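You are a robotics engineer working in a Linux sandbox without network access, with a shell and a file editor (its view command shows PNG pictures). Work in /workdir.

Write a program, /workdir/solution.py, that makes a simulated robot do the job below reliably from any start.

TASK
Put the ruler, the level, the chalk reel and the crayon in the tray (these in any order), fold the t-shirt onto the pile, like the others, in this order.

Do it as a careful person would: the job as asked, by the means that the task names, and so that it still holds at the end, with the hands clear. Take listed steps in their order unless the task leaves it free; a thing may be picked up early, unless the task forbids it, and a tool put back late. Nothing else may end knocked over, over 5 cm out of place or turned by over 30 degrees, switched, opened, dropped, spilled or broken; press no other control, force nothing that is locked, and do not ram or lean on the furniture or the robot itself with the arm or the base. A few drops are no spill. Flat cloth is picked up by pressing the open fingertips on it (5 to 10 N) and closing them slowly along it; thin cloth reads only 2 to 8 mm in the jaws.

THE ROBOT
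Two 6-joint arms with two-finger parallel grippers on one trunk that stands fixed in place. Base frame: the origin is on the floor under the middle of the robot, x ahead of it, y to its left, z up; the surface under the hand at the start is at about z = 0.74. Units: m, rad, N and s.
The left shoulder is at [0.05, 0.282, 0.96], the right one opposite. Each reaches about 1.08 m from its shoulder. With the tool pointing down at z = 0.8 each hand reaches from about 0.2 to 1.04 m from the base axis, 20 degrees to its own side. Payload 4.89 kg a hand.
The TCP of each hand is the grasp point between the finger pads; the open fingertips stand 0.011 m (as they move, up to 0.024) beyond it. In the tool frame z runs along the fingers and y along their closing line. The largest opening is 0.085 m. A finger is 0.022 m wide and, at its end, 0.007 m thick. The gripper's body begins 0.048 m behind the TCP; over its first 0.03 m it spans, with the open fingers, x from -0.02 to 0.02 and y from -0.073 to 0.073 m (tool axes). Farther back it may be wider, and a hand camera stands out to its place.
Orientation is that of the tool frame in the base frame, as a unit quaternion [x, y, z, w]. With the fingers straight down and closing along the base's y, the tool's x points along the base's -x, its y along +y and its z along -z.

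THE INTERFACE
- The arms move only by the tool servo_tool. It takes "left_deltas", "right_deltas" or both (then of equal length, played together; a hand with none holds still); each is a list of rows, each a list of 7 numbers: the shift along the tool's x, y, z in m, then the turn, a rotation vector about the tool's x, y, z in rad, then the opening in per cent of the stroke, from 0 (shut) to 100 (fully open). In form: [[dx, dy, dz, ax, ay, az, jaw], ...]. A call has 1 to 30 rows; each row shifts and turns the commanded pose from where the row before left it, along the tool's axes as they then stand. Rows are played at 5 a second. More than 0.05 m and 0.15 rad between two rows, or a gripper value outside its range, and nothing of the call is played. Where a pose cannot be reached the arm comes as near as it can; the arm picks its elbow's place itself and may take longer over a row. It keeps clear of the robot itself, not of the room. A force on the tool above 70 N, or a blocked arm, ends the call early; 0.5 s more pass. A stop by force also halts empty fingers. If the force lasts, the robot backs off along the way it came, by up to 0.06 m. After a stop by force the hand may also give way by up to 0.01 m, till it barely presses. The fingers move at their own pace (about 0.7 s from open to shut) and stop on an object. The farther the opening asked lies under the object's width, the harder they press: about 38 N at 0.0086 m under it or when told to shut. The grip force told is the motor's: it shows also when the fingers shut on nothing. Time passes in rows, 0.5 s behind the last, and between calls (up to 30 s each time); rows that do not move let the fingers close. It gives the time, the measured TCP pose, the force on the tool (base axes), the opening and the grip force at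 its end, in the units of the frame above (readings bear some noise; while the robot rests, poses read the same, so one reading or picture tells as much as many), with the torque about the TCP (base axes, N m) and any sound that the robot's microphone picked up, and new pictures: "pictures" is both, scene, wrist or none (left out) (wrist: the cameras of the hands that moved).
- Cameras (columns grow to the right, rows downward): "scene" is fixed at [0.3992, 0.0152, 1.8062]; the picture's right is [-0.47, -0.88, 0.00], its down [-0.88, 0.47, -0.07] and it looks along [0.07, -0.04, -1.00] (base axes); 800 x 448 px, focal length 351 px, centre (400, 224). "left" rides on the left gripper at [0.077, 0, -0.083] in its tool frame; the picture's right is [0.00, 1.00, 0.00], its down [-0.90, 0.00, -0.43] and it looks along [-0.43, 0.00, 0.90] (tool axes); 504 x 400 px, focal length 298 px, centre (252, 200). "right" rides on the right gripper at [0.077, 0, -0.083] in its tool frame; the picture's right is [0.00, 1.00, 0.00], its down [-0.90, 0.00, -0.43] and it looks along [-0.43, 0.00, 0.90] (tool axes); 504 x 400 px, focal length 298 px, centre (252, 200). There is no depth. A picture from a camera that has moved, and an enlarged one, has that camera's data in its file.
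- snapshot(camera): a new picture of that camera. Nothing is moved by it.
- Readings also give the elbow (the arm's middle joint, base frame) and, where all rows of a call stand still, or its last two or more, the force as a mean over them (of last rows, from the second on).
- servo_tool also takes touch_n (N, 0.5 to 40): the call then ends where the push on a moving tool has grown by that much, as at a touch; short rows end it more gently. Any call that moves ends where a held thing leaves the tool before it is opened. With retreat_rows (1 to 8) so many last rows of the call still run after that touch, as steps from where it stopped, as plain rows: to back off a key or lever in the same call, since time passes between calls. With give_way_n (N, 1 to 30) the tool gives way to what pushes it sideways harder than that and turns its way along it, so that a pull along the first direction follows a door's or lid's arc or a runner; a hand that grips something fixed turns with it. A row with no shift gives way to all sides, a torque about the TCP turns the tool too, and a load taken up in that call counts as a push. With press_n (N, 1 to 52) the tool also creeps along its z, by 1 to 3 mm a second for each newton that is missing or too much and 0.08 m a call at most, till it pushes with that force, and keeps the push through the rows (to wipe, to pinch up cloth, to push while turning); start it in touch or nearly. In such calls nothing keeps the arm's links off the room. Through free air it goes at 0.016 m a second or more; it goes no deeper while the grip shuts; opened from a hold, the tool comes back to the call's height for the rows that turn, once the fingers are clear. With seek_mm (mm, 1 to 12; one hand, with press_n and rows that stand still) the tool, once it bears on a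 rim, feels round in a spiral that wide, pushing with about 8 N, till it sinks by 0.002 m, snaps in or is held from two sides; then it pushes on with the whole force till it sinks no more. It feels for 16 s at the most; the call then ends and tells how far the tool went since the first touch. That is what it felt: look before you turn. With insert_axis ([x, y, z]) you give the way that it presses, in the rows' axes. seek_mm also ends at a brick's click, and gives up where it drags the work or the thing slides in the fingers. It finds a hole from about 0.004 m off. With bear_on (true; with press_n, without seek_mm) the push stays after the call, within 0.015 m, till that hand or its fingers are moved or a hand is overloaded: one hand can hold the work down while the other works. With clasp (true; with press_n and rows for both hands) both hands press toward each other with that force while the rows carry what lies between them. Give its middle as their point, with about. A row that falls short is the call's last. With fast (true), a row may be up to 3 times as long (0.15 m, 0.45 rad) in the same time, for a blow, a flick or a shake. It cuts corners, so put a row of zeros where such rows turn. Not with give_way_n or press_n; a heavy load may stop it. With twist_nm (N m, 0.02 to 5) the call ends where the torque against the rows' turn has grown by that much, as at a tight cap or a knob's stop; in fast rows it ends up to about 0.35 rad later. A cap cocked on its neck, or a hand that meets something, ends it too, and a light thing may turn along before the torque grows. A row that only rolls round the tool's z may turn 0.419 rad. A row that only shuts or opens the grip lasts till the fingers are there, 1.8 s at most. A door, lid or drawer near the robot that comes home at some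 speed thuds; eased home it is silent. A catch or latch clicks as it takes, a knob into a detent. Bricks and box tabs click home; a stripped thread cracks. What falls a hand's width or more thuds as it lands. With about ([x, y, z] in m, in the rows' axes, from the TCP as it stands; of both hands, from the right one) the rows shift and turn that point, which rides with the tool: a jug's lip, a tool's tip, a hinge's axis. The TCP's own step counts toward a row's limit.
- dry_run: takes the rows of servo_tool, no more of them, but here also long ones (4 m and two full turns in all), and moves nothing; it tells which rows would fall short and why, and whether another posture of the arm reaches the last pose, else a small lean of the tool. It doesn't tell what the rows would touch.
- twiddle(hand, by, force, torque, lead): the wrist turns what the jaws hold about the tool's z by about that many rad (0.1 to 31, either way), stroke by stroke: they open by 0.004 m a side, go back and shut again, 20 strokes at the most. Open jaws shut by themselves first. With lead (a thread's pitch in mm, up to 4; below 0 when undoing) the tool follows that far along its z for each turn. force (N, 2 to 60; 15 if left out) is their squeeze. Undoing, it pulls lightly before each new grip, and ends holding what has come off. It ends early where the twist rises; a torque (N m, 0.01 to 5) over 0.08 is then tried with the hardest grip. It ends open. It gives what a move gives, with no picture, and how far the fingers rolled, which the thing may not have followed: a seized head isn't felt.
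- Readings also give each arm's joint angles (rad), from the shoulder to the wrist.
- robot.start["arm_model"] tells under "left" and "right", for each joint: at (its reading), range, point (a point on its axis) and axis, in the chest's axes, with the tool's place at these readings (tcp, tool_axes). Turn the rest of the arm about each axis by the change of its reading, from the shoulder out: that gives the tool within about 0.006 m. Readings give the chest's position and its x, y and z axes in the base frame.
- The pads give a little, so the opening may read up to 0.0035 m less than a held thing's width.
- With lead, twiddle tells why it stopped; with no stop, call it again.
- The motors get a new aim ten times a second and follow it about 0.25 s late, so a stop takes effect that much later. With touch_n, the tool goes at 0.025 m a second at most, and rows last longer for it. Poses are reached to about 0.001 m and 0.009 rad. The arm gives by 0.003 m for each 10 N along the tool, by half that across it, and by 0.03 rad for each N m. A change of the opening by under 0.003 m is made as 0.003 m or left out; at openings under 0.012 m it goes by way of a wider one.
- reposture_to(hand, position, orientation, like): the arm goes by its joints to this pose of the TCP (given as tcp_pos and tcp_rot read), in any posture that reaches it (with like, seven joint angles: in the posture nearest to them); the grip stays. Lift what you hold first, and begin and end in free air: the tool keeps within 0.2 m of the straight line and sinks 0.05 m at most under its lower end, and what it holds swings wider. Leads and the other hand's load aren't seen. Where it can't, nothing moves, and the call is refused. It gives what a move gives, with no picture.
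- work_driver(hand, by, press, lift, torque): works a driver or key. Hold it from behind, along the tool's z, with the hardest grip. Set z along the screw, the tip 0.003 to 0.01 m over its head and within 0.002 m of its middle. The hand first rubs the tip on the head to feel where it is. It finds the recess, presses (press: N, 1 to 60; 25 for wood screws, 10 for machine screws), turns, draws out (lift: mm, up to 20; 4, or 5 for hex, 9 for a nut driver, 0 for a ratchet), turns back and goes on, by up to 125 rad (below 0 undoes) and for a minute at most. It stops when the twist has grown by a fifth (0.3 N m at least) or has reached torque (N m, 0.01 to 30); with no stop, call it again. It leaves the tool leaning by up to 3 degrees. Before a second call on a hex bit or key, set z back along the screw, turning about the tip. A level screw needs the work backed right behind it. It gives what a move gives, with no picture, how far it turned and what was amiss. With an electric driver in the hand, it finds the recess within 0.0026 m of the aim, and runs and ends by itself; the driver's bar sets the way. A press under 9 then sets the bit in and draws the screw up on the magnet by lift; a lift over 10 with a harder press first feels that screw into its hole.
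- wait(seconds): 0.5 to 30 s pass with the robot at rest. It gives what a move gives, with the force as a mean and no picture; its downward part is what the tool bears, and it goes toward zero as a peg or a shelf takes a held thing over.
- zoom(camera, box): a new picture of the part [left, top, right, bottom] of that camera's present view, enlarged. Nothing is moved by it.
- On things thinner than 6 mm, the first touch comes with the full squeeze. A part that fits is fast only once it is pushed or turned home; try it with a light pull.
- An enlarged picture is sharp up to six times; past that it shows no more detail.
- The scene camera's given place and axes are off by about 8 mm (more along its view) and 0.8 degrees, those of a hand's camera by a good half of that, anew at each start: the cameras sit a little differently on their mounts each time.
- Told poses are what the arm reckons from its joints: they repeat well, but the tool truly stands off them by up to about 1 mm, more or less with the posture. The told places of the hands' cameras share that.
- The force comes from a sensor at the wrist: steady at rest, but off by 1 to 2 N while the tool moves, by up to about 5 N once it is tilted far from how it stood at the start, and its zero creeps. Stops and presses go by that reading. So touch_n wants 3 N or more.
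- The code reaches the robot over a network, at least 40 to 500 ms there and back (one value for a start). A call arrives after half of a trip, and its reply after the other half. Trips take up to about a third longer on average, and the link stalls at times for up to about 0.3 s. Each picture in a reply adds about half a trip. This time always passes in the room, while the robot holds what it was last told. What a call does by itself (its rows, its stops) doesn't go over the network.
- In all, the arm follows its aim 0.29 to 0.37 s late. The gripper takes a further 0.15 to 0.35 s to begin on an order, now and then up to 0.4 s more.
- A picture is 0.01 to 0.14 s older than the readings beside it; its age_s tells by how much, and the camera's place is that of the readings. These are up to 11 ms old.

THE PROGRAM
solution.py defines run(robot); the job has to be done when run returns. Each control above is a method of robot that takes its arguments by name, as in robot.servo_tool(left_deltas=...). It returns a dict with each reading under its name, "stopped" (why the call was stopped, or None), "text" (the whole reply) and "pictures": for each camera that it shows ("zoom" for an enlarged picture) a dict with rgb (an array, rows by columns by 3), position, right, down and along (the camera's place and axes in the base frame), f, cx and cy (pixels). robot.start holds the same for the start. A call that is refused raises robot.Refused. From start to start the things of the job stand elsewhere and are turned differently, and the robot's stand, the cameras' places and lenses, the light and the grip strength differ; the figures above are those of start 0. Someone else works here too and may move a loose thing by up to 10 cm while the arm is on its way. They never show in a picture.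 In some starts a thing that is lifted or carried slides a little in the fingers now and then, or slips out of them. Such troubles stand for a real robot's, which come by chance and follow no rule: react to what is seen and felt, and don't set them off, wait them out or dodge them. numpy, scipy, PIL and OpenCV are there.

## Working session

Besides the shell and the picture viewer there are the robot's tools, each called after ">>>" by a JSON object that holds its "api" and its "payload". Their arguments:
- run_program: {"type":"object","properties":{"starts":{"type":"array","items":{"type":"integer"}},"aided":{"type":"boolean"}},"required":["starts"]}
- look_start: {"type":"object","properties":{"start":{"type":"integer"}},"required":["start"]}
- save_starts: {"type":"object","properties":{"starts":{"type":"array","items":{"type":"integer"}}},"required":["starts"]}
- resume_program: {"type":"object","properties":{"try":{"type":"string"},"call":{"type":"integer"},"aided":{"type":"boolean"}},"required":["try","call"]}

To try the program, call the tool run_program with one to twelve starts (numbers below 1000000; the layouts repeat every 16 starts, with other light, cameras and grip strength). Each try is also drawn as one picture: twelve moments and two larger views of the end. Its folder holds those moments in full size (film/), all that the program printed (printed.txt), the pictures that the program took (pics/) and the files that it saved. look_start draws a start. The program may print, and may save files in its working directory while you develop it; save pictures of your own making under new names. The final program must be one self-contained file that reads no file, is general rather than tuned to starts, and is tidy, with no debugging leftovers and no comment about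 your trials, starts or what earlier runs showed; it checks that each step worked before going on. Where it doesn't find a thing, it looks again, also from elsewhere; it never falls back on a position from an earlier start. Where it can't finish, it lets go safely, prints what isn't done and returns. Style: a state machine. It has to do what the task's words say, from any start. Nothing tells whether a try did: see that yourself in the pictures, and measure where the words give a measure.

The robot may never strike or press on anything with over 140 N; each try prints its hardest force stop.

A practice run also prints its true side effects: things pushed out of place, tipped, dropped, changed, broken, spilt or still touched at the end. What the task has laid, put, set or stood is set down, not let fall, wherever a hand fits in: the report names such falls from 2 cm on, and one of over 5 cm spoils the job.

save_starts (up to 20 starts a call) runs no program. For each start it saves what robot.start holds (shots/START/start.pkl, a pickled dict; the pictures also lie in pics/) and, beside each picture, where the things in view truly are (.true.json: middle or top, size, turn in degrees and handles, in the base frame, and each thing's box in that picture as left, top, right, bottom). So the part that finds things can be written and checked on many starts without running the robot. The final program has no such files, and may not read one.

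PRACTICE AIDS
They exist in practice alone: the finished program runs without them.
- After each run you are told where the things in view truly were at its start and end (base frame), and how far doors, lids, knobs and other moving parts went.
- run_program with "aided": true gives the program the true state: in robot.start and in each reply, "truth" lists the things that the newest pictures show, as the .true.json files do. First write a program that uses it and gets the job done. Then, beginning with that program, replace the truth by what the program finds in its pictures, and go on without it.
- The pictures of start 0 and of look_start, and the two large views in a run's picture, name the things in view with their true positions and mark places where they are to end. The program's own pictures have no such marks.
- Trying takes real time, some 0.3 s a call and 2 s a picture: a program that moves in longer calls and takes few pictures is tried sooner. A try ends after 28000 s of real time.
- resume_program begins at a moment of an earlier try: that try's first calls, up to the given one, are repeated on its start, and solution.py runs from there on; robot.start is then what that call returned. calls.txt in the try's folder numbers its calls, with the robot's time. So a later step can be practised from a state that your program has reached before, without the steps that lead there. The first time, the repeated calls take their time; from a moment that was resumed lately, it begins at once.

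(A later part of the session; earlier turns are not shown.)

View /workdir/v/a.png

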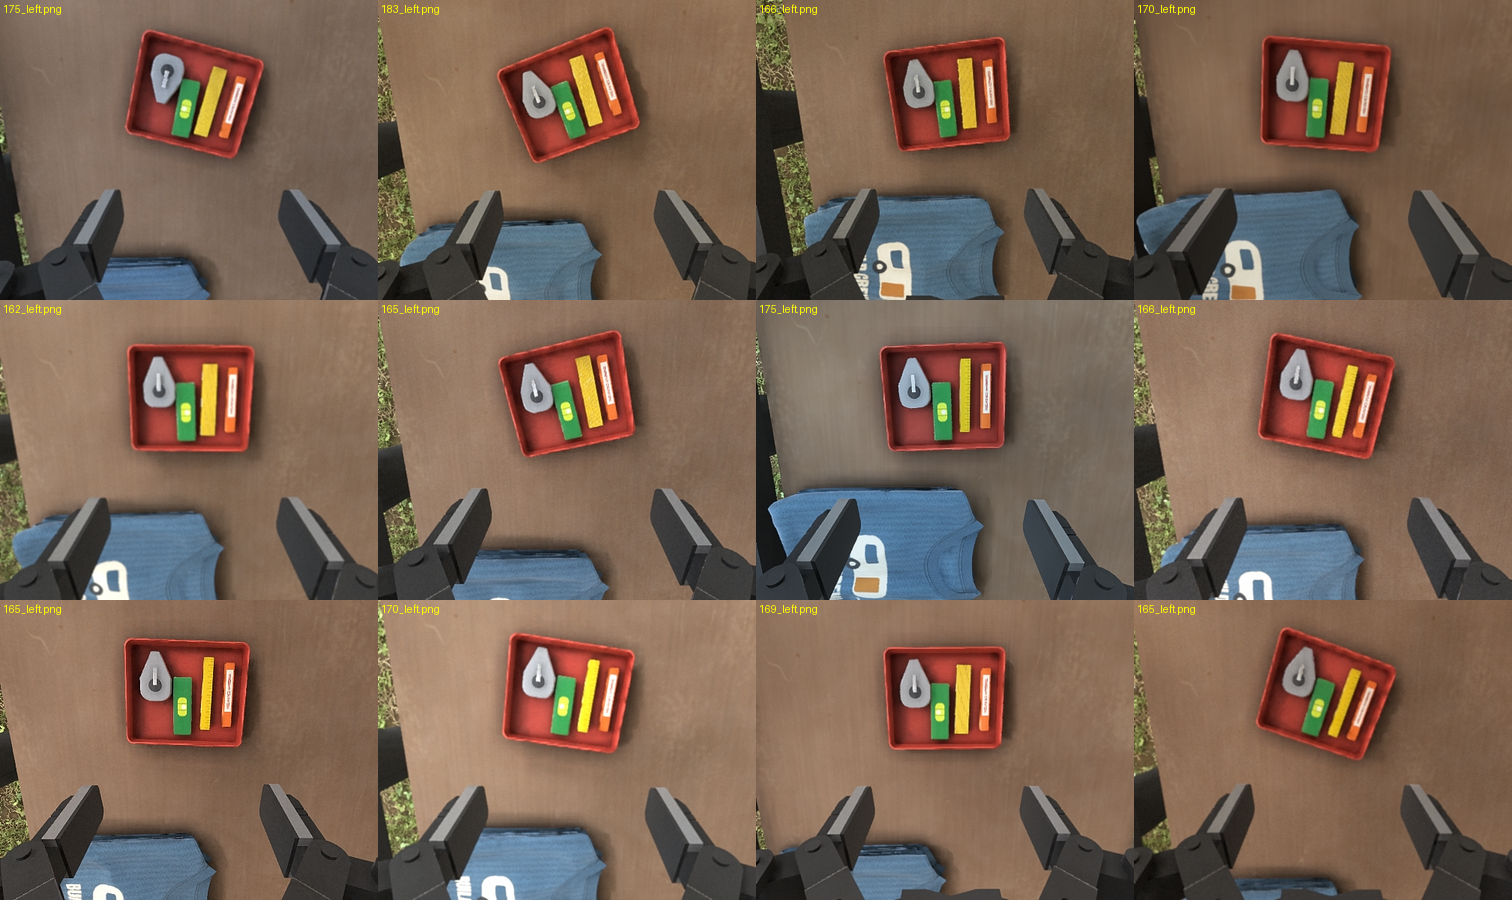

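```bash
cd /workdir && md5sum solution.py && sed -n 1,340p solution.py
```

```text
41cc383257bb569da9833816bb783cdf  solution.py
"""Put the four tools in the tray, then fold the t-shirt and lay it on the pile.

The job is a state machine: each state is a method that returns the next state.
Lengths are in metres and angles in degrees.  Heights called `h` are those of the
fingertips over the table.
"""
from collections import namedtuple
from contextlib import suppress
from itertools import combinations

import cv2
import numpy as np
from scipy.spatial.transform import Rotation

HANDS = LEFT, RIGHT = "left", "right"
TABLE_Z = 0.74
ARM_AXIS = {LEFT: np.array([0.06, 0.42]), RIGHT: np.array([0.06, -0.42])}  # about which each arm swings
CAMERA_ON_TOOL = np.array([0.077, 0.0, -0.083])
STROKE = 0.085

Kind = namedtuple("Kind", "colour length width height")
TOOLS = {
    "chalk reel": Kind("grey", 0.080, 0.052, 0.030),
    "level": Kind("green", 0.100, 0.032, 0.018),
    "ruler": Kind("yellow", 0.120, 0.022, 0.020),
    "crayon": Kind("orange", 0.110, 0.016, 0.016),
}
TRAY = Kind("red", 0.200, 0.170, 0.040)


class Trouble(Exception):
    """A step could not be done."""


class NotSeen(Trouble):
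    """The pictures do not show what a step needs."""


# ---------------------------------------------------------------- geometry

def unit(angle):
    return np.array([np.cos(np.radians(angle)), np.sin(np.radians(angle))])


def heading(vector):
    return float(np.degrees(np.arctan2(vector[1], vector[0])))


def nearest_turn(angle, to, period=180):
    """The angle, changed by whole periods, that lies nearest to another."""
    return to + (angle - to + period / 2) % period - period / 2


class Frame:
    """Axes u and v on the table, v to the left of u."""

    def __init__(self, origin, yaw):
        self.origin, self.yaw = np.array(origin, float), float(yaw)
        self.axes = np.array([unit(yaw), unit(yaw + 90)])

    def __call__(self, u, v):
        return self.origin + np.stack(np.broadcast_arrays(u, v), -1) @ self.axes

    def local(self, points):
        return (np.asarray(points) - self.origin) @ self.axes.T

    def moved(self, u, v, turn=0.0):
        return Frame(self(u, v), self.yaw + turn)


class Box(Frame):
    """A rectangle about its middle, with its length along u."""

    def __init__(self, origin, yaw, length, width):
        super().__init__(origin, yaw)
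        self.length, self.width = length, width

    @classmethod
    def around(cls, points):
        middle, (a, b), yaw = cv2.minAreaRect(np.float32(points) * 1000)
        return cls(np.divide(middle, 1000), nearest_turn(yaw + 90 * (b > a), 0),
                   max(a, b) / 1000, min(a, b) / 1000)

    @classmethod
    def along_spread(cls, points):
        """The box of a rounded shape, along the way that it spreads most."""
        frame = Frame(points.mean(0), nearest_turn(heading(np.linalg.eigh(np.cov(points.T))[1][:, 1]), 0))
        return cls(frame.origin, frame.yaw, *np.ptp(frame.local(points), axis=0))

    def corners(self):
        return self(np.array([1, 1, -1, -1]) * self.length / 2, np.array([1, -1, -1, 1]) * self.width / 2)

    def holds(self, points, margin=0.0):
        return bool((np.abs(self.local(points)) <= [self.length / 2 + margin, self.width / 2 + margin]).all())


# ------------------------------------------------------------------ vision

WORKPLACE = Box((0.6, -0.25), 0, 0.66, 1.5)  # the part of the table in front of the robot
TABLE_COLOUR = np.array([150.0, 119.0, 95.5])  # in white light


def tint_of(rgb):
    """Red and blue as against green, which is the same in light and shade."""
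    return np.log(rgb[..., ::2] / rgb[..., 1:2])


def disc(size):
    return cv2.getStructuringElement(cv2.MORPH_ELLIPSE, (int(size) | 1, int(size) | 1))


def opened(mask, size):
    return cv2.morphologyEx(mask.astype(np.uint8), cv2.MORPH_OPEN, disc(size))


def blobs(mask, most=12):
    """The largest connected parts of a mask, with their holes filled."""
    outlines, _ = cv2.findContours(mask.astype(np.uint8), cv2.RETR_EXTERNAL, cv2.CHAIN_APPROX_NONE)
    return [cv2.drawContours(np.zeros(mask.shape, np.uint8), [outline], -1, 1, -1)
            for outline in sorted(outlines, key=cv2.contourArea, reverse=True)[:most] if len(outline) > 8]


def filled(mask):
    return sum(blobs(mask, 40), np.zeros(mask.shape, np.uint8))


class View:
    """A wrist picture, its pixels sorted by their colour relative to the table's."""

    # name: (range of the hue's angle, range of the distance from the table's colour)
    COLOURS = {
        "red": ((-24, 25), (0.36, 9)),
        "orange": ((-70, -33), (0.36, 9)),
        "yellow": ((-107, -82), (0.36, 9)),
        "green": ((168, 250), (0.36, 9)),
        "grey": ((112, 160), (0.18, 0.52)),
        "blue": ((122, 155), (0.46, 9)),
        "table": ((-180, 180), (0, 0.16)),
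    }
    # Where the left one of the open fingers shows, in parts of the picture.
    FINGER = np.array([[0, 0.79], [0.13, 0.70], [0.22, 0.575], [0.34, 0.575], [0.345, 0.76],
                       [0.28, 0.94], [0.5, 0.94], [0.5, 1], [0, 1]])

    def __init__(self, picture, table_colour=TABLE_COLOUR, offset=(0.0, 0.0, 0.0)):
        self.axes = np.array([picture["right"], picture["down"], picture["along"]], float)
        self.position = np.asarray(picture["position"]) + offset
        self.focal, self.centre = picture["f"], np.array([picture["cx"], picture["cy"]]) - 0.5
        rgb = cv2.GaussianBlur(picture["rgb"].astype(np.float32), (0, 0), 0.8) + 4
        tint = tint_of(rgb)
        places = self.on_plane(np.argwhere(np.ones(rgb.shape[:2]))[:, ::-1], 0).reshape(tint.shape)
        brown = (abs(tint - tint_of(TABLE_COLOUR)) < [0.15, 0.17]).all(-1) & (rgb[..., 1] > 45)
        brown &= (abs(places - WORKPLACE.origin) < (WORKPLACE.length / 2, WORKPLACE.width / 2)).all(-1)
        self.table_colour = table_colour
        if brown.mean() > 0.04:
            red, blue = np.exp(np.median(tint[brown], 0))
            self.table_colour = np.median(rgb[brown, 1]) * np.array([red, 1, blue])
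        tint -= tint_of(self.table_colour)
        # Where a sheen or overexposure bleaches them, orange and yellow are told by their brightness.
        light = rgb[..., 1] > 1.5 * self.table_colour[1]
        tint[~light & (rgb[..., 0] > 248) & (tint[..., 1] < -0.14)] = 0.35, -0.35
        bleached = (rgb[..., :2] > 252).all(-1) & (rgb[..., 2] < 222)
        tint[bleached | light & (tint[..., 0] > -0.2) & (tint[..., 1] < -0.17)] = -0.05, -0.7
        self.hue = np.degrees(np.arctan2(tint[..., 1], tint[..., 0]))
        self.strength = np.linalg.norm(tint, axis=-1)
        self.clear = np.zeros(brown.shape, np.uint8)
        self.clear[1:-1, 1:-1] = 1
        for side in (self.FINGER, [1, 0] + self.FINGER * [-1, 1]):
            cv2.fillPoly(self.clear, [np.int32(side * brown.shape[::-1])], 0)

    def mask(self, colour):
        (first, last), (least, most) = self.COLOURS[colour]
        in_hue = (self.hue - first) % 360 <= last - first
        return self.clear & in_hue & (least <= self.strength) & (self.strength < most)

    def ground(self):
        return self.mask("table") | self.mask("red") | self.mask("blue")

    def on_plane(self, pixels, h):
        rays = np.c_[(pixels - self.centre) / self.focal, np.ones(len(pixels))] @ self.axes
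        return self.position[:2] + rays[:, :2] * ((TABLE_Z + h - self.position[2]) / rays[:, 2:])

    def sample(self, mask, points, h):
        """The mask's values at a grid of points on a level plane."""
        seen = (np.dstack([points, np.full(points.shape[:2], TABLE_Z + h)]) - self.position) @ self.axes.T
        pixels = np.float32(self.centre + self.focal * seen[..., :2] / np.maximum(seen[..., 2:], 1e-3))
        return cv2.remap(np.float32(mask), pixels[..., 0], pixels[..., 1], cv2.INTER_LINEAR)

    def table_ends(self, frame):
        """How far the table is seen to go on along a frame's u."""
        steps = np.arange(0, 0.6, 0.004)
        points = frame(steps[None, :], np.linspace(-0.06, 0.06, 9)[:, None])
        ground = cv2.morphologyEx(self.ground(), cv2.MORPH_CLOSE, disc(5))
        return steps[np.argmin(np.r_[np.median(self.sample(ground, points, 0), axis=0)[:-1] > 0.5, False])]

    def find(self, kind, whole=True):
        """The box of the thing of this kind, if the picture shows all of it (or else a good part)."""
        per_metre = self.focal / (self.position[2] - TABLE_Z)
        mask = self.mask(kind.colour)
        if kind.colour == "orange":  # where yellow meets red, it looks orange too
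            mask &= ~cv2.dilate(opened(self.mask("yellow"), 3), disc(9))
        parts = blobs(opened(filled(mask), min(0.35 * kind.width, 0.018) * per_metre))
        ground = self.ground()
        if kind.colour == "orange":  # its label may part it in two
            parts += [one | other for one, other in combinations(parts[:6], 2)]
        best, least = None, 1.0
        shortfall = (0.025, 0.012) if whole else (0.7 * kind.length, 0.7 * kind.width)
        for part in parts:
            pixels = np.argwhere(part)[:, ::-1]
            hull = cv2.fillConvexPoly(np.zeros_like(part), cv2.convexHull(np.int32(pixels)), 1)
            rim = cv2.dilate(hull, disc(5)) > 0
            around = (cv2.dilate(hull, disc(0.02 * per_metre + 7)) > 0) & ~rim
            points = self.on_plane(pixels, kind.height * (1.0 if kind is TRAY else 0.6))
            box = Box.along_spread(points) if kind.colour == "grey" else Box.around(points)
            excess = np.array([box.length - kind.length, box.width - kind.width])
            misfit = np.max(np.maximum(excess / (0.025, 0.018), -excess / shortfall))
            if misfit < least and self.clear[rim].all() == whole and ground[around].mean() > (0.35 if whole else 0.25):
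                best, least = box, misfit
        return best


class Cloth:
    """A patch of blue cloth as a map over a frame, with rows along u and columns along v."""

    CELL = 0.002

    def __init__(self, views, frame, h, reach=(0.4, 0.5), near=None):
        self.frame = frame
        self.us, self.vs = (np.arange(-half, half, self.CELL) for half in reach)
        points = frame(self.us[:, None], self.vs[None, :])
        seen = sum(view.sample(view.clear, points, h) for view in views)
        blue = sum(view.sample(view.mask("blue"), points, h) for view in views) / np.maximum(seen, 0.5)
        whole = filled(blue > 0.5)
        cores = blobs(opened(whole, 0.06 / self.CELL))
        if not cores:
            raise NotSeen("no cloth is in view")
        core = cores[0] if near is None else min(
            cores, key=lambda part: np.linalg.norm(points[part > 0] - near, axis=1).mean())
        self.mask = blobs(whole & cv2.dilate(core, disc(0.05 / self.CELL)))[0] > 0
        self.points = points[self.mask]
        self.whole = bool(seen[cv2.dilate(np.uint8(self.mask), disc(3)) > 0].min() > 0.5)
        self.print = np.float32(1 - np.minimum(blue, 1)) * cv2.erode(np.uint8(self.mask), disc(7)) * (seen > 0.9)

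    def across(self, u, band=0.015):
        """The right and left edge (v) at a place along u."""
        return self._edges(self.mask[abs(self.us - u) <= band], self.vs)

    def along(self, v, band=0.015):
        """The near and far edge (u) at a place along v."""
        return self._edges(self.mask.T[abs(self.vs - v) <= band], self.us)

    def _edges(self, lines, places):
        lines = lines[lines.any(1)]
        if not len(lines):
            raise NotSeen("the cloth is not where it should be")
        return np.median([places[lines.argmax(1)] - self.CELL / 2,
                          places[::-1][lines[:, ::-1].argmax(1)] + self.CELL / 2], axis=1)

    def extent(self):
        """The least and the greatest u and v."""
        local = self.frame.local(self.points)
        return np.percentile(local, 0.05, axis=0), np.percentile(local, 99.95, axis=0)


def fit_flat_shirt(views, near):
    """The flat shirt, mapped over a frame at the middle of its hem with u toward the collar."""
    shirt = Cloth(views, Frame(near, 0), 0.003, (0.6, 0.6))
    for _ in range(3):
        (hem, _), (collar, _) = shirt.extent()
        us = hem + np.linspace(0.12, 0.45, 8) * (collar - hem)
        slope, middle = np.polyfit(us, [shirt.across(u).mean() for u in us], 1)
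        u = (hem + collar) / 2
        shirt = Cloth(views, shirt.frame.moved(u, middle + slope * u, heading((1, slope))), 0.003, (0.46, 0.5))
    return shirt


def fit_folded(views, frame, h):
    """The box of a folded shirt, from its fold to its collar, square to its long sides."""
    for _ in range(3):
        cloth = Cloth(views, frame, h, (0.34, 0.34), frame.origin)
        (fold, _), (collar, _) = cloth.extent()
        us = fold + np.linspace(0.12, 0.78, 10) * (collar - fold)
        sides = np.array([cloth.across(u) for u in us])
        slope, middle = np.polyfit(us, sides.mean(1), 1)
        width = np.median(np.diff(sides))
        fold = np.median([cloth.along(middle + v * width)[0] for v in np.linspace(-0.35, 0.35, 7)])
        u = (fold + collar) / 2
        frame = frame.moved(u, middle + slope * u, heading((1, slope)))
    return Box(frame.origin, frame.yaw, collar - fold, width), cloth


class Print:
    """The print on the shirt's chest, by which the chest is found again."""

    def __init__(self, shirt):
        rows, columns = np.nonzero(opened(shirt.print > 0.5, 3))
        if len(rows) < 300:
            raise NotSeen("the shirt's front is not in view")
        rows, columns = (slice(max(0, k.min() - 6), k.max() + 7) for k in (rows, columns))
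        self.pattern = cv2.GaussianBlur(shirt.print, (0, 0), 1.5)[rows, columns]
        self.pattern = self.pattern - self.pattern.mean()
        self.pattern /= (self.pattern ** 2).sum()
        self.corner = np.array([shirt.us[rows.start], shirt.vs[columns.start]])

    def locate(self, cloth, turn=24):
        """The flat shirt's frame as it has moved with the chest, and how well the print fits there."""
        picture = cv2.GaussianBlur(cloth.print, (0, 0), 1.5)
        middle = np.array([len(cloth.vs), len(cloth.us)]) / 2
        best = (-1.0, None)
        for angle in np.arange(-turn, turn + 0.1, 0.5):
            turned = cv2.warpAffine(picture, cv2.getRotationMatrix2D(tuple(middle), -angle, 1), picture.shape[::-1])
            _, score, _, (column, row) = cv2.minMaxLoc(cv2.matchTemplate(turned, self.pattern, cv2.TM_CCORR))
            if score > best[0]:
                best = score, cloth.frame.moved(0, 0, angle).moved(*([cloth.us[row], cloth.vs[column]] - self.corner))
        return best[1], best[0]


# ------------------------------------------------------------------ motion

# The place of the shut fingertips, the tool's turn about the vertical, the opening in per cent,
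# the way and angle by which the fingers point off the vertical, and how far (0 to 1) a lean that
# the reach calls for may tilt the fingers' closing line.
Pose = namedtuple("Pose", "xy h yaw jaw lean free", defaults=(100.0, (0.0, 0.0), 1.0))
TIP = 0.024  # from the TCP to the shut fingertips
# How far from its arm's axis a hand reaches at these outward leans, on the table and 0.55 over it.
REACH_LEANS = (-40, 0, 15, 25, 35, 45, 55, 65, 75)
REACH = np.array([[0.700, 0.892, 0.962, 1.005, 1.040, 1.062, 1.078, 1.088, 1.090],
                  [0.450, 0.640, 0.740, 0.810, 0.870, 0.930, 0.972, 1.010, 1.035]])


def orientation(yaw, lean):
    tilt = Rotation.from_rotvec(np.radians([lean[1], -lean[0], 0.0]))
    return (tilt * Rotation.from_euler("z", yaw, degrees=True)).as_matrix() @ np.diag([-1.0, 1.0, -1.0])


def tcp_of(hand, pose):
    """The TCP's place and axes for a pose, leaning out when it is far and in when it is close."""
    away = np.asarray(pose.xy) - ARM_AXIS[hand]
    distance = np.linalg.norm(away)
    radial, lean = away / distance, np.array(pose.lean, float)
    least = np.interp(distance, REACH[0] + (REACH[1] - REACH[0]) * (pose.h / 0.55) ** 2, REACH_LEANS)
```

```bash
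cd /workdir && sed -n 341,632p solution.py
```

```text
    most = (distance - 0.305 + 0.25 * min(pose.h, 0.15)) / 0.0048
    missing = np.clip(lean @ radial, least, max(least, most)) - lean @ radial
    square = unit(pose.yaw) * np.sign(unit(pose.yaw) @ radial)
    way = pose.free * radial + (1 - pose.free) * square
    lean += way * np.clip(missing / max(0.45, way @ radial), -35, 75)
    axes = orientation(pose.yaw, lean)
    return np.r_[pose.xy, TABLE_Z + pose.h] - TIP * axes[:, 2], axes


def turn_between(axes, other):
    return Rotation.from_matrix(axes.T @ other).as_rotvec()


class Arms:
    """Moves the hands through poses and takes their pictures."""

    REST = {LEFT: Pose((0.45, 0.45), 0.30, -90), RIGHT: Pose((0.48, -0.55), 0.34, 0)}

    def __init__(self, robot):
        self.robot, self.reading = robot, robot.start
        self.aim = {hand: Pose((0, 0), 0, 0) for hand in HANDS}
        self.table_colour = dict.fromkeys(HANDS, TABLE_COLOUR)
        self.camera_error = {hand: np.zeros(2) for hand in HANDS}
        self.sidestep = (0.0, 0.0)

    def tcp(self, hand):
        place, turn = self.reading[hand + "_tcp_pos"], self.reading[hand + "_tcp_rot"]
        return np.array(place), Rotation.from_quat(turn).as_matrix()

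    def pose(self, hand):
        place, axes = self.tcp(hand)
        tip, way = place + TIP * axes[:, 2], axes[:, 2]
        lean = unit(heading(way)) * np.degrees(np.arccos(np.clip(-way[2], -1, 1)))
        yaw = heading(-(orientation(0, -lean) @ orientation(0, (0, 0)) @ axes)[:, 0])
        return self.aim[hand]._replace(xy=tip[:2], h=tip[2] - TABLE_Z, lean=lean,
                                       yaw=nearest_turn(yaw, self.aim[hand].yaw, 360))

    def opening(self, hand):
        return self.reading[hand + "_opening"]

    def servo(self, rows, **options):
        """Play rows, and tell whether the call was taken.  A refused call may still have moved the arms."""
        try:
            self.reading = self.robot.servo_tool(**{hand + "_deltas": rows[hand] for hand in rows}, **options)
            return True
        except self.robot.Refused:
            self.reading = self.robot.wait(seconds=0.5)
            return False

    def grip(self, hands, *openings, **options):
        rows = [[0, 0, 0, 0, 0, 0, float(jaw)] for jaw in openings]
        if not self.servo(dict.fromkeys(hands, rows), **options):
            self.servo(dict.fromkeys(hands, rows[-1:]), **options)
        for hand in hands:
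            self.aim[hand] = self.aim[hand]._replace(jaw=openings[-1])

    def go(self, ways, step=0.045, **options):
        """Take each hand through its list of poses.  Returns why the move was stopped, if it was."""
        path, at, stalls = self.path(ways, step), 0, 0
        for hand in ways:
            self.aim[hand] = ways[hand][-1]
        while True:
            part = path[at:at + 30]
            self.servo({hand: self.rows(hand, [point[hand] for point in part]) for hand in ways}, **options)
            if self.reading["stopped"]:
                return self.reading["stopped"]
            misses = [max(self.miss(hand, *point[hand][:2]) for hand in ways) for point in part]
            if misses[-1] < 0.012:
                at += len(part)
                if at == len(path):
                    return None
            else:
                at, stalls = min(at + int(np.argmin(misses)) + 1, len(path) - 1), stalls + 1
                if stalls > 4:
                    raise Trouble("an arm cannot reach its place")

    def path(self, ways, step):
        """Points (place, axes, opening) for the hands, one row apart."""
        path, last = [], {hand: self.pose(hand) for hand in ways}
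        for poses in zip(*ways.values()):
            legs = [(hand, last[hand], pose) for hand, pose in zip(ways, poses)]
            count = 1
            for hand, start, end in legs:
                (place, axes), (goal, goal_axes) = tcp_of(hand, start), tcp_of(hand, end._replace(yaw=start.yaw))
                turn = np.hypot(np.radians(end.yaw - start.yaw), np.linalg.norm(turn_between(axes, goal_axes)))
                count = max(count, int(np.ceil(max(np.linalg.norm(goal - place) / step, turn / 0.125))))
            for share in np.arange(1, count + 1) / count:
                path.append({hand: (*tcp_of(hand, Pose(*((1 - share) * np.asarray(a) + share * np.asarray(b)
                                                         for a, b in zip(start, end)))), end.jaw)
                             for hand, start, end in legs})
            last = dict(zip(ways, poses))
        return path

    def rows(self, hand, points):
        (place, axes), rows = self.tcp(hand), []
        for goal, goal_axes, jaw in points:
            shift, turn = axes.T @ (goal - place), turn_between(axes, goal_axes)
            shift, turn = shift / max(1, np.linalg.norm(shift) / 0.0495), turn / max(1, np.linalg.norm(turn) / 0.148)
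            rows.append([*map(float, shift), *map(float, turn), float(jaw)])
            place, axes = place + axes @ shift, axes @ Rotation.from_rotvec(turn).as_matrix()
        return rows

    def miss(self, hand, goal, goal_axes):
        place, axes = self.tcp(hand)
        return max(np.linalg.norm(goal - place), 0.1 * np.linalg.norm(turn_between(axes, goal_axes)))

    def move(self, ways, step=0.045):
        """Like go, for moves that nothing should stop."""
        stopped = self.go(ways, step)
        if stopped:
            raise Trouble(f"a move was stopped: {stopped}")

    def rise(self, hands, h):
        self.move({hand: [self.pose(hand)._replace(h=max(h, self.pose(hand).h))] for hand in hands})

    def release(self):
        """Set down whatever the hands hold, and raise them clear."""
        shut = [hand for hand in HANDS if self.aim[hand].jaw == 0]
        if shut:
            self.go({hand: [self.pose(hand)._replace(h=min(0.06, self.pose(hand).h))] for hand in shut}, 0.03)
            self.go({hand: [self.pose(hand)._replace(h=0.006)] for hand in shut}, touch_n=4)
            self.grip(shut, min(100, 100 * (max(map(self.opening, shut)) + 0.02) / STROKE))
        self.go({hand: [self.pose(hand)._replace(h=max(0.15, self.pose(hand).h))] for hand in HANDS}, 0.03)

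    def view(self, hand):
        picture = self.robot.snapshot(camera=hand)["pictures"][hand]
        error = Frame((0, 0), self.pose(hand).yaw)(*self.camera_error[hand])
        view = View(picture, self.table_colour[hand], -np.r_[error, 0])
        self.table_colour[hand] = view.table_colour
        return view

    def look(self, hand, xy, height, yaw=0.0):
        """A picture from straight above a place, with the other hand out of the way."""
        lean = -12.5 * unit(yaw)
        axes = orientation(yaw, lean)
        tip = np.r_[np.add(xy, self.sidestep), height] - axes @ (CAMERA_ON_TOOL - [0, 0, TIP])
        poses = {**self.REST, hand: Pose(tip[:2], tip[2], yaw, 100, lean)}
        self.move({each: [pose] for each, pose in poses.items()})
        return self.view(hand)

    def calibrate(self, hand, xy, height, measure):
        """Measure a box from two opposite sides, which shows how the camera sits off its place."""
        first, second = (measure(self.look(hand, xy, height, yaw)) for yaw in (85, -95))
        if first is None or second is None:
            return None
        error = Frame((0, 0), 85).local(first.origin - second.origin) / 2
        if np.linalg.norm(error) > 0.02:
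            return None
        self.camera_error[hand] += error
        return Box((first.origin + second.origin) / 2, (first.yaw + nearest_turn(second.yaw, first.yaw)) / 2,
                   (first.length + second.length) / 2, (first.width + second.width) / 2)


# --------------------------------------------------------------------- job

class ToolStates:
    """The states that put the tools in the tray, with the left hand."""

    LOOKOUTS = [(0.44, 0.17), (0.62, 0.17), (0.42, 0.40), (0.42, -0.08), (0.62, 0.40), (0.62, -0.08), (0.80, 0.15)]
    GRIP_H, CARRY_H, FLOOR = 0.004, 0.06, 0.004
    MOST_TRIES = 5

    def __init__(self, arms):
        self.arms = arms
        self.tray, self.places, self.stowed = None, {}, set()
        self.tries = dict.fromkeys(TOOLS, 0)
        self.name = self.held = None

    def undone(self):
        return [f"the {name} is not in the tray" for name in TOOLS if name not in self.stowed]

    def note(self, view):
        """Keep the places of the tools in this picture, and return their names."""
        found = {name: view.find(kind) for name, kind in TOOLS.items()}
        found = {name: box for name, box in found.items() if box}
        self.places.update(found)
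        return set(found)

    def search(self, kind, first=()):
        """Look from one place after another until a thing of this kind is seen."""
        for xy in [*first, *self.LOOKOUTS]:
            for _ in range(2):
                view = self.arms.look(LEFT, np.clip(xy, (0.34, -0.12), (0.82, 0.55)), 0.52)
                self.note(view)
                box, part = view.find(kind), view.find(kind, whole=False)
                if box:
                    return box
                if not part:
                    break
                xy = part.origin
        return None

    def find_tray(self):
        rough = self.search(TRAY)
        self.tray = rough and self.arms.calibrate(LEFT, rough.origin, 0.42, lambda view: view.find(TRAY))
        if self.tray is None:
            raise NotSeen("the tray is not to be seen")
        return self.choose_tool

    def choose_tool(self):
        waiting = [name for name in TOOLS if name not in self.stowed]
        if not waiting:
            return None
        self.name = waiting[0]
        self.tries[self.name] += 1
        if self.tries[self.name] > self.MOST_TRIES:
            raise Trouble(f"the {self.name} could not be put in the tray")
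        if self.name not in self.places and not self.search(TOOLS[self.name], [self.arms.pose(LEFT).xy]):
            return self.choose_tool
        return self.take_tool

    def take_tool(self):
        arms, kind, box = self.arms, TOOLS[self.name], self.places.pop(self.name)
        aside = 0.05 * (self.tries[self.name] % 3 - 1)  # each try looks from another side
        for _ in range(3):
            yaw = nearest_turn(box.yaw, -40)
            arms.move({LEFT: [Pose(Frame(box.origin, yaw)(0.02, aside), 0.15, yaw)]})
            last, box = box, arms.view(LEFT).find(kind)
            if box is None:
                return self.choose_tool
            if np.linalg.norm(box.origin - last.origin) < 0.02 and abs(nearest_turn(box.yaw - last.yaw, 0)) < 12:
                break
        jaw = min(100, 100 * (box.width + 0.016) / STROKE)
        grip = Pose(box.origin, self.GRIP_H, nearest_turn(box.yaw, yaw), jaw, free=0.5)
        arms.move({LEFT: [grip._replace(h=0.08), grip._replace(h=0.045)]})
        if arms.go({LEFT: [grip]}, touch_n=5) and arms.pose(LEFT).h > self.GRIP_H + 0.006:
            arms.rise([LEFT], 0.12)
            return self.choose_tool
        arms.grip([LEFT], 0)
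        if not -0.012 < arms.opening(LEFT) - kind.width < 0.008:
            return self.let_go
        self.held = arms.pose(LEFT)
        return self.stow_tool

    def slot(self):
        """The tool's place in the tray.  The tools lie side by side, with room for a finger between
        them; the two widest are staggered instead."""
        edge = 0.022 - TRAY.length / 2
        for (name, kind), gap, stagger in zip(TOOLS.items(), (0.006, 0.014, 0.014, 0), (0.026, -0.02, 0, 0)):
            if name == self.name:
                return self.tray.moved(edge + kind.width / 2, stagger, 90)
            edge += kind.width + gap

    def lower(self, above):
        """Carry the tool to a pose and lower it till it touches.  Returns how far over the tray's floor it then is."""
        arms = self.arms
        arms.go({LEFT: [arms.pose(LEFT)._replace(h=above.h), above]}, 0.035)
        arms.go({LEFT: [arms.pose(LEFT)._replace(h=self.held.h - 0.004)]}, 0.005, touch_n=4)
        return arms.pose(LEFT).h - self.held.h - self.FLOOR

    def stow_tool(self):
        """Set the tool down in its slot.  Where something is in the way, it goes back for another look."""
        slot, back = self.slot(), self.held._replace(h=self.held.h + self.CARRY_H)
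        yaw = nearest_turn(slot.yaw, np.clip(back.yaw, -60, -20))
        above = back._replace(yaw=yaw, lean=Frame((0, 0), yaw - back.yaw)(*back.lean))
        heights = {}
        for shift in (0, 0), (0, 0.006), (0, -0.006), (0.014, 0), (-0.014, 0):
            heights[shift] = self.lower(above._replace(xy=slot(*shift)))
            if heights[shift] < 0.011 or self.arms.opening(LEFT) < 0.004:
                break
        else:
            lowest = above._replace(xy=slot(*min(heights, key=heights.get)))
            self.lower(lowest if self.tries[self.name] > 1 else back)
        if self.arms.opening(LEFT) >= 0.004 and self.tray.holds(self.arms.pose(LEFT).xy):
            self.stowed.add(self.name)
        return self.let_go

    def let_go(self):
        self.arms.grip([LEFT], min(100, 100 * (self.arms.opening(LEFT) + 0.0095) / STROKE))
        self.arms.rise([LEFT], 0.12)
        return self.check_tray

    def check_tray(self):
        """See where the tray now stands, and that what was put in it lies there."""
        view = self.arms.look(LEFT, self.tray.origin, 0.42)
        seen = self.note(view)
        tray = view.find(TRAY) or self.search(TRAY, [self.tray.origin])
        if tray is None:
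            raise NotSeen("the tray is not to be seen")
        self.tray = Box(tray.origin, nearest_turn(tray.yaw, self.tray.yaw), tray.length, tray.width)
        for name in [name for name in TOOLS if name in self.stowed or name == self.name]:
            if name not in seen:
                self.places.pop(name, None)
                self.search(TOOLS[name], [self.tray.origin - (0.1, 0)])
            box = self.places.get(name)
            if box and self.tray.holds(box(np.array([-0.5, 0.5]) * TOOLS[name].length, 0), -0.002):
                self.stowed.add(name)
            elif box:
                self.stowed.discard(name)
        return self.choose_tool
```

>>> {"api": "run_program", "payload": {"starts": [61208,61209,61210,61211,283560,283561,283562,283563,905117,905123,734012,518270]}}

```text
start 61208: the program ran to its end; ended at 338 s after 145 calls; force stops 0; side effects: none; picture: runs/040_start61208/film.png
truly, at the start (base frame, m): ruler middle [0.436, 0.398, 0.748], turned -172.0 degrees; tray top [0.619, 0.248, 0.744], turned 76.0 degrees; level middle [0.419, 0.254, 0.749], turned 151.0 degrees; chalk reel middle [0.341, 0.145, 0.755], turned -6.0 degrees; crayon middle [0.394, 0.058, 0.748], turned -21.0 degrees; blue t-shirt middle [0.685, -0.219, 0.742], its own corners (two of the hem, then the upper outer ends) [[0.305, 0.01, 0.742], [0.331, -0.487, 0.742], [0.886, -0.571, 0.741], [0.848, 0.152, 0.742]], the middle of its top edge [0.998, -0.203, 0.742], 100% lying open; tray middle [0.619, 0.248, 0.76], turned -104.0 degrees
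truly, at the end (base frame, m): ruler middle [0.659, 0.241, 0.752], turned 75.0 degrees; tray top [0.621, 0.248, 0.744], turned 76.0 degrees; level middle [0.61, 0.232, 0.753], turned 78.0 degrees; chalk reel middle [0.578, 0.289, 0.759], turned -103.0 degrees; crayon middle [0.69, 0.231, 0.752], turned -105.0 degrees; blue t-shirt middle [0.478, -0.665, 0.79], its own corners (two of the hem, then the upper outer ends) [[0.619, -0.63, 0.781], [0.618, -0.702, 0.781], [0.536, -0.613, 0.792], [0.523, -0.714, 0.78]], the middle of its top edge [0.664, -0.673, 0.781], 29% lying open; tray middle [0.621, 0.248, 0.76], turned -104.0 degrees
Done.

start 61209: the program ran to its end; ended at 332 s after 150 calls; force stops 0; side effects: none; picture: runs/040_start61209/film.png
truly, at the start (base frame, m): ruler middle [0.307, 0.183, 0.752], turned -16.0 degrees; tray top [0.517, 0.151, 0.744], turned 116.0 degrees; level middle [0.339, 0.333, 0.749], turned -94.0 degrees; chalk reel middle [0.32, 0.093, 0.755], turned -161.0 degrees; crayon middle [0.272, -0.033, 0.748], turned 38.0 degrees; blue t-shirt middle [0.585, -0.319, 0.742], its own corners (two of the hem, then the upper outer ends) [[0.205, -0.09, 0.742], [0.231, -0.587, 0.742], [0.786, -0.671, 0.741], [0.748, 0.052, 0.742]], the middle of its top edge [0.898, -0.303, 0.742], 100% lying open; tray middle [0.517, 0.151, 0.76], turned -64.0 degrees
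truly, at the end (base frame, m): ruler middle [0.547, 0.169, 0.756], turned -66.0 degrees; tray top [0.517, 0.152, 0.744], turned 116.0 degrees; level middle [0.519, 0.132, 0.753], turned -64.0 degrees; chalk reel middle [0.462, 0.144, 0.759], turned 115.0 degrees; crayon middle [0.582, 0.18, 0.752], turned -65.0 degrees; blue t-shirt middle [0.378, -0.768, 0.79], its own corners (two of the hem, then the upper outer ends) [[0.523, -0.726, 0.781], [0.522, -0.808, 0.781], [0.44, -0.732, 0.791], [0.422, -0.813, 0.78]], the middle of its top edge [0.562, -0.777, 0.781], 29% lying open; tray middle [0.517, 0.152, 0.76], turned -64.0 degrees
Done.

start 61210: the program ran to its end; ended at 311 s after 144 calls; force stops 0; side effects: none; picture: runs/040_start61210/film.png
truly, at the start (base frame, m): ruler middle [0.29, 0.237, 0.752], turned 5.0 degrees; tray top [0.52, 0.218, 0.744], turned 96.0 degrees; level middle [0.338, 0.323, 0.749], turned 122.0 degrees; chalk reel middle [0.346, 0.163, 0.755], turned 23.0 degrees; crayon middle [0.362, 0.016, 0.748], turned 28.0 degrees; blue t-shirt middle [0.585, -0.269, 0.742], its own corners (two of the hem, then the upper outer ends) [[0.205, -0.04, 0.742], [0.231, -0.537, 0.742], [0.786, -0.621, 0.741], [0.748, 0.102, 0.742]], the middle of its top edge [0.898, -0.253, 0.742], 100% lying open; tray middle [0.52, 0.218, 0.76], turned -84.0 degrees
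truly, at the end (base frame, m): ruler middle [0.557, 0.226, 0.756], turned -85.0 degrees; tray top [0.521, 0.219, 0.744], turned 95.0 degrees; level middle [0.519, 0.2, 0.753], turned 96.0 degrees; chalk reel middle [0.467, 0.243, 0.759], turned -84.0 degrees; crayon middle [0.593, 0.227, 0.752], turned -85.0 degrees; blue t-shirt middle [0.376, -0.717, 0.791], its own corners (two of the hem, then the upper outer ends) [[0.514, -0.7, 0.781], [0.518, -0.753, 0.781], [0.437, -0.675, 0.789], [0.421, -0.75, 0.78]], the middle of its top edge [0.56, -0.726, 0.781], 29% lying open; tray middle [0.521, 0.219, 0.76], turned -85.0 degrees
Done.

start 61211: the program ran to its end; ended at 376 s after 153 calls; force stops 0; side effects: none; picture: runs/040_start61211/film.png
truly, at the start (base frame, m): ruler middle [0.383, 0.271, 0.748], turned -114.0 degrees; tray top [0.532, 0.102, 0.744], turned 91.0 degrees; level middle [0.29, 0.077, 0.749], turned 10.0 degrees; chalk reel middle [0.248, 0.0, 0.755], turned -7.0 degrees; crayon middle [0.318, -0.094, 0.748], turned -15.0 degrees; blue t-shirt middle [0.585, -0.369, 0.742], its own corners (two of the hem, then the upper outer ends) [[0.205, -0.14, 0.742], [0.231, -0.637, 0.742], [0.786, -0.721, 0.741], [0.748, 0.002, 0.742]], the middle of its top edge [0.898, -0.353, 0.742], 100% lying open; tray middle [0.532, 0.102, 0.76], turned -89.0 degrees
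truly, at the end (base frame, m): ruler middle [0.568, 0.103, 0.752], turned -91.0 degrees; tray top [0.536, 0.101, 0.744], turned 91.0 degrees; level middle [0.529, 0.082, 0.753], turned -87.0 degrees; chalk reel middle [0.484, 0.13, 0.759], turned -88.0 degrees; crayon middle [0.61, 0.104, 0.752], turned -89.0 degrees; blue t-shirt middle [0.386, -0.819, 0.791], its own corners (two of the hem, then the upper outer ends) [[0.533, -0.805, 0.781], [0.535, -0.855, 0.781], [0.44, -0.757, 0.789], [0.43, -0.859, 0.78]], the middle of its top edge [0.566, -0.829, 0.781], 28% lying open
Done.

start 283560: the program ran to its end; ended at 324 s after 145 calls; force stops 0; side effects: none; picture: runs/040_start283560/film.png
truly, at the start (base frame, m): ruler middle [0.436, 0.398, 0.748], turned -172.0 degrees; tray top [0.619, 0.248, 0.744], turned 76.0 degrees; level middle [0.419, 0.254, 0.749], turned 151.0 degrees; chalk reel middle [0.341, 0.145, 0.755], turned -6.0 degrees; crayon middle [0.394, 0.058, 0.748], turned -21.0 degrees; blue t-shirt middle [0.685, -0.219, 0.742], its own corners (two of the hem, then the upper outer ends) [[0.305, 0.01, 0.742], [0.331, -0.487, 0.742], [0.886, -0.571, 0.741], [0.848, 0.152, 0.742]], the middle of its top edge [0.998, -0.203, 0.742], 100% lying open; tray middle [0.619, 0.248, 0.76], turned -104.0 degrees
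truly, at the end (base frame, m): ruler middle [0.654, 0.243, 0.752], turned 75.0 degrees; tray top [0.623, 0.248, 0.744], turned 77.0 degrees; level middle [0.611, 0.231, 0.753], turned 79.0 degrees; chalk reel middle [0.578, 0.288, 0.759], turned -102.0 degrees; crayon middle [0.693, 0.233, 0.752], turned -103.0 degrees; blue t-shirt middle [0.473, -0.668, 0.79], its own corners (two of the hem, then the upper outer ends) [[0.613, -0.638, 0.781], [0.617, -0.705, 0.781], [0.523, -0.609, 0.789], [0.517, -0.703, 0.78]], the middle of its top edge [0.655, -0.678, 0.781], 29% lying open; tray middle [0.623, 0.248, 0.76], turned -103.0 degrees
Done.

start 283561: the program ran to its end; ended at 308 s after 142 calls; force stops 0; side effects: none; picture: runs/040_start283561/film.png
truly, at the start (base frame, m): ruler middle [0.307, 0.184, 0.752], turned -16.0 degrees; tray top [0.517, 0.151, 0.744], turned 116.0 degrees; level middle [0.339, 0.333, 0.749], turned -94.0 degrees; chalk reel middle [0.32, 0.093, 0.755], turned -161.0 degrees; crayon middle [0.272, -0.033, 0.748], turned 38.0 degrees; blue t-shirt middle [0.585, -0.319, 0.742], its own corners (two of the hem, then the upper outer ends) [[0.205, -0.09, 0.742], [0.232, -0.587, 0.742], [0.786, -0.671, 0.741], [0.748, 0.052, 0.742]], the middle of its top edge [0.898, -0.302, 0.742], 100% lying open; tray middle [0.517, 0.151, 0.76], turned -64.0 degrees
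truly, at the end (base frame, m): ruler middle [0.548, 0.169, 0.756], turned -66.0 degrees; tray top [0.519, 0.152, 0.744], turned 115.0 degrees; level middle [0.521, 0.133, 0.753], turned -65.0 degrees; chalk reel middle [0.464, 0.147, 0.759], turned 114.0 degrees; crayon middle [0.582, 0.183, 0.752], turned -66.0 degrees; blue t-shirt middle [0.379, -0.772, 0.791], its own corners (two of the hem, then the upper outer ends) [[0.516, -0.74, 0.781], [0.526, -0.814, 0.781], [0.439, -0.722, 0.789], [0.423, -0.799, 0.78]], the middle of its top edge [0.564, -0.781, 0.781], 29% lying open; tray middle [0.519, 0.152, 0.76], turned -65.0 degrees
Done.

start 283562: the program ran to its end; ended at 345 s after 144 calls; force stops 0; side effects: none; picture: runs/040_start283562/film.png
truly, at the start (base frame, m): ruler middle [0.29, 0.237, 0.752], turned 5.0 degrees; tray top [0.52, 0.218, 0.744], turned 96.0 degrees; level middle [0.338, 0.323, 0.749], turned 122.0 degrees; chalk reel middle [0.346, 0.163, 0.755], turned 23.0 degrees; crayon middle [0.362, 0.016, 0.748], turned 28.0 degrees; blue t-shirt middle [0.585, -0.269, 0.742], its own corners (two of the hem, then the upper outer ends) [[0.205, -0.04, 0.742], [0.231, -0.537, 0.742], [0.786, -0.621, 0.741], [0.748, 0.102, 0.742]], the middle of its top edge [0.898, -0.253, 0.742], 100% lying open; tray middle [0.52, 0.218, 0.76], turned -84.0 degrees
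truly, at the end (base frame, m): ruler middle [0.557, 0.222, 0.756], turned -84.0 degrees; tray top [0.522, 0.218, 0.744], turned 96.0 degrees; level middle [0.52, 0.198, 0.753], turned 97.0 degrees; chalk reel middle [0.468, 0.241, 0.759], turned -84.0 degrees; crayon middle [0.592, 0.228, 0.752], turned -84.0 degrees; blue t-shirt middle [0.382, -0.727, 0.791], its own corners (two of the hem, then the upper outer ends) [[0.522, -0.701, 0.781], [0.533, -0.761, 0.781], [0.443, -0.668, 0.789], [0.424, -0.766, 0.78]], the middle of its top edge [0.566, -0.73, 0.781], 28% lying open; tray middle [0.522, 0.218, 0.76], turned -84.0 degrees
Done.

start 283563: the program ran to its end; ended at 333 s after 157 calls; force stops 0; side effects: none; picture: runs/040_start283563/film.png
truly, at the start (base frame, m): ruler middle [0.383, 0.271, 0.748], turned -114.0 degrees; tray top [0.532, 0.102, 0.744], turned 91.0 degrees; level middle [0.29, 0.077, 0.749], turned 10.0 degrees; chalk reel middle [0.248, 0.0, 0.755], turned -7.0 degrees; crayon middle [0.318, -0.094, 0.748], turned -15.0 degrees; blue t-shirt middle [0.585, -0.369, 0.742], its own corners (two of the hem, then the upper outer ends) [[0.205, -0.14, 0.742], [0.232, -0.637, 0.742], [0.786, -0.721, 0.741], [0.748, 0.002, 0.742]], the middle of its top edge [0.898, -0.352, 0.742], 100% lying open; tray middle [0.532, 0.102, 0.76], turned -89.0 degrees
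truly, at the end (base frame, m): ruler middle [0.568, 0.102, 0.752], turned -90.0 degrees; tray top [0.535, 0.102, 0.744], turned 91.0 degrees; level middle [0.527, 0.082, 0.753], turned -89.0 degrees; chalk reel middle [0.483, 0.131, 0.759], turned -88.0 degrees; crayon middle [0.609, 0.104, 0.752], turned -89.0 degrees; blue t-shirt middle [0.372, -0.813, 0.791], its own corners (two of the hem, then the upper outer ends) [[0.51, -0.781, 0.788], [0.516, -0.857, 0.781], [0.437, -0.76, 0.79], [0.412, -0.861, 0.78]], the middle of its top edge [0.556, -0.827, 0.781], 29% lying open
Done.

start 905117: the program ran to its end; ended at 337 s after 143 calls; force stops 0; side effects: none; picture: runs/040_start905117/film.png
truly, at the start (base frame, m): ruler middle [0.415, 0.229, 0.748], turned 136.0 degrees; tray top [0.605, 0.157, 0.744], turned 110.0 degrees; level middle [0.368, 0.121, 0.749], turned -175.0 degrees; chalk reel middle [0.41, 0.05, 0.755], turned -10.0 degrees; crayon middle [0.371, -0.03, 0.748], turned -13.0 degrees; blue t-shirt middle [0.685, -0.319, 0.742], its own corners (two of the hem, then the upper outer ends) [[0.305, -0.09, 0.742], [0.331, -0.587, 0.742], [0.886, -0.671, 0.741], [0.848, 0.052, 0.742]], the middle of its top edge [0.998, -0.303, 0.742], 100% lying open; tray middle [0.605, 0.157, 0.76], turned -70.0 degrees
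truly, at the end (base frame, m): ruler middle [0.638, 0.17, 0.752], turned 109.0 degrees; tray top [0.609, 0.159, 0.744], turned 110.0 degrees; level middle [0.608, 0.135, 0.753], turned 112.0 degrees; chalk reel middle [0.55, 0.165, 0.759], turned -69.0 degrees; crayon middle [0.676, 0.184, 0.752], turned -70.0 degrees; blue t-shirt middle [0.469, -0.767, 0.79], its own corners (two of the hem, then the upper outer ends) [[0.598, -0.727, 0.783], [0.601, -0.81, 0.781], [0.527, -0.719, 0.789], [0.522, -0.811, 0.78]], the middle of its top edge [0.655, -0.777, 0.781], 30% lying open
Done.

start 905123: the program ran to its end; ended at 328 s after 143 calls; force stops 0; side effects: none; picture: runs/040_start905123/film.png
truly, at the start (base frame, m): ruler middle [0.328, 0.239, 0.752], turned -9.0 degrees; tray top [0.545, 0.158, 0.744], turned 78.0 degrees; level middle [0.357, 0.342, 0.749], turned -110.0 degrees; chalk reel middle [0.338, 0.157, 0.755], turned -15.0 degrees; crayon middle [0.32, 0.093, 0.748], turned -6.0 degrees; blue t-shirt middle [0.635, -0.269, 0.742], its own corners (two of the hem, then the upper outer ends) [[0.255, -0.04, 0.742], [0.282, -0.537, 0.742], [0.836, -0.621, 0.741], [0.798, 0.102, 0.742]], the middle of its top edge [0.948, -0.252, 0.742], 100% lying open; tray middle [0.545, 0.158, 0.76], turned -102.0 degrees
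truly, at the end (base frame, m): ruler middle [0.582, 0.151, 0.756], turned -102.0 degrees; tray top [0.547, 0.158, 0.744], turned 78.0 degrees; level middle [0.537, 0.139, 0.753], turned -102.0 degrees; chalk reel middle [0.502, 0.194, 0.759], turned -102.0 degrees; crayon middle [0.619, 0.145, 0.752], turned -102.0 degrees; blue t-shirt middle [0.427, -0.717, 0.79], its own corners (two of the hem, then the upper outer ends) [[0.572, -0.687, 0.781], [0.559, -0.755, 0.781], [0.488, -0.66, 0.789], [0.482, -0.769, 0.78]], the middle of its top edge [0.61, -0.727, 0.781], 29% lying open; tray middle [0.547, 0.158, 0.76], turned -102.0 degrees
Done.

start 734012: the program ran to its end; ended at 319 s after 145 calls; force stops 0; side effects: none; picture: runs/040_start734012/film.png
truly, at the start (base frame, m): ruler middle [0.265, 0.253, 0.748], turned 83.0 degrees; tray top [0.535, 0.246, 0.744], turned 76.0 degrees; level middle [0.36, 0.356, 0.749], turned 93.0 degrees; chalk reel middle [0.346, 0.25, 0.755], turned -171.0 degrees; crayon middle [0.306, 0.151, 0.748], turned -13.0 degrees; blue t-shirt middle [0.585, -0.219, 0.742], its own corners (two of the hem, then the upper outer ends) [[0.205, 0.01, 0.742], [0.231, -0.487, 0.742], [0.786, -0.571, 0.741], [0.748, 0.152, 0.742]], the middle of its top edge [0.898, -0.203, 0.742], 100% lying open; tray middle [0.535, 0.246, 0.76], turned -104.0 degrees
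truly, at the end (base frame, m): ruler middle [0.572, 0.239, 0.752], turned 75.0 degrees; tray top [0.54, 0.246, 0.744], turned 76.0 degrees; level middle [0.529, 0.229, 0.753], turned 77.0 degrees; chalk reel middle [0.495, 0.275, 0.759], turned 76.0 degrees; crayon middle [0.613, 0.228, 0.752], turned -104.0 degrees; blue t-shirt middle [0.376, -0.664, 0.79], its own corners (two of the hem, then the upper outer ends) [[0.52, -0.624, 0.781], [0.525, -0.704, 0.781], [0.431, -0.636, 0.798], [0.423, -0.71, 0.78]], the middle of its top edge [0.559, -0.676, 0.781], 29% lying open; tray middle [0.54, 0.246, 0.76], turned -104.0 degrees
Done.

start 518270: the program ran to its end; ended at 323 s after 146 calls; force stops 0; side effects: none; picture: runs/040_start518270/film.png
truly, at the start (base frame, m): ruler middle [0.41, 0.235, 0.748], turned 153.0 degrees; tray top [0.515, 0.053, 0.744], turned 95.0 degrees; level middle [0.318, 0.119, 0.749], turned -8.0 degrees; chalk reel middle [0.324, 0.011, 0.755], turned 3.0 degrees; crayon middle [0.305, -0.103, 0.748], turned 10.0 degrees; blue t-shirt middle [0.635, -0.369, 0.742], its own corners (two of the hem, then the upper outer ends) [[0.255, -0.14, 0.742], [0.281, -0.637, 0.742], [0.836, -0.721, 0.741], [0.798, 0.002, 0.742]], the middle of its top edge [0.948, -0.353, 0.742], 100% lying open; tray middle [0.515, 0.053, 0.76], turned -85.0 degrees
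truly, at the end (base frame, m): ruler middle [0.55, 0.057, 0.752], turned 94.0 degrees; tray top [0.518, 0.053, 0.744], turned 96.0 degrees; level middle [0.512, 0.031, 0.753], turned -84.0 degrees; chalk reel middle [0.464, 0.077, 0.759], turned -84.0 degrees; crayon middle [0.592, 0.059, 0.752], turned -85.0 degrees; blue t-shirt middle [0.427, -0.824, 0.791], its own corners (two of the hem, then the upper outer ends) [[0.579, -0.777, 0.781], [0.567, -0.859, 0.781], [0.478, -0.812, 0.793], [0.475, -0.855, 0.78]], the middle of its top edge [0.61, -0.829, 0.781], 29% lying open
Done.
```

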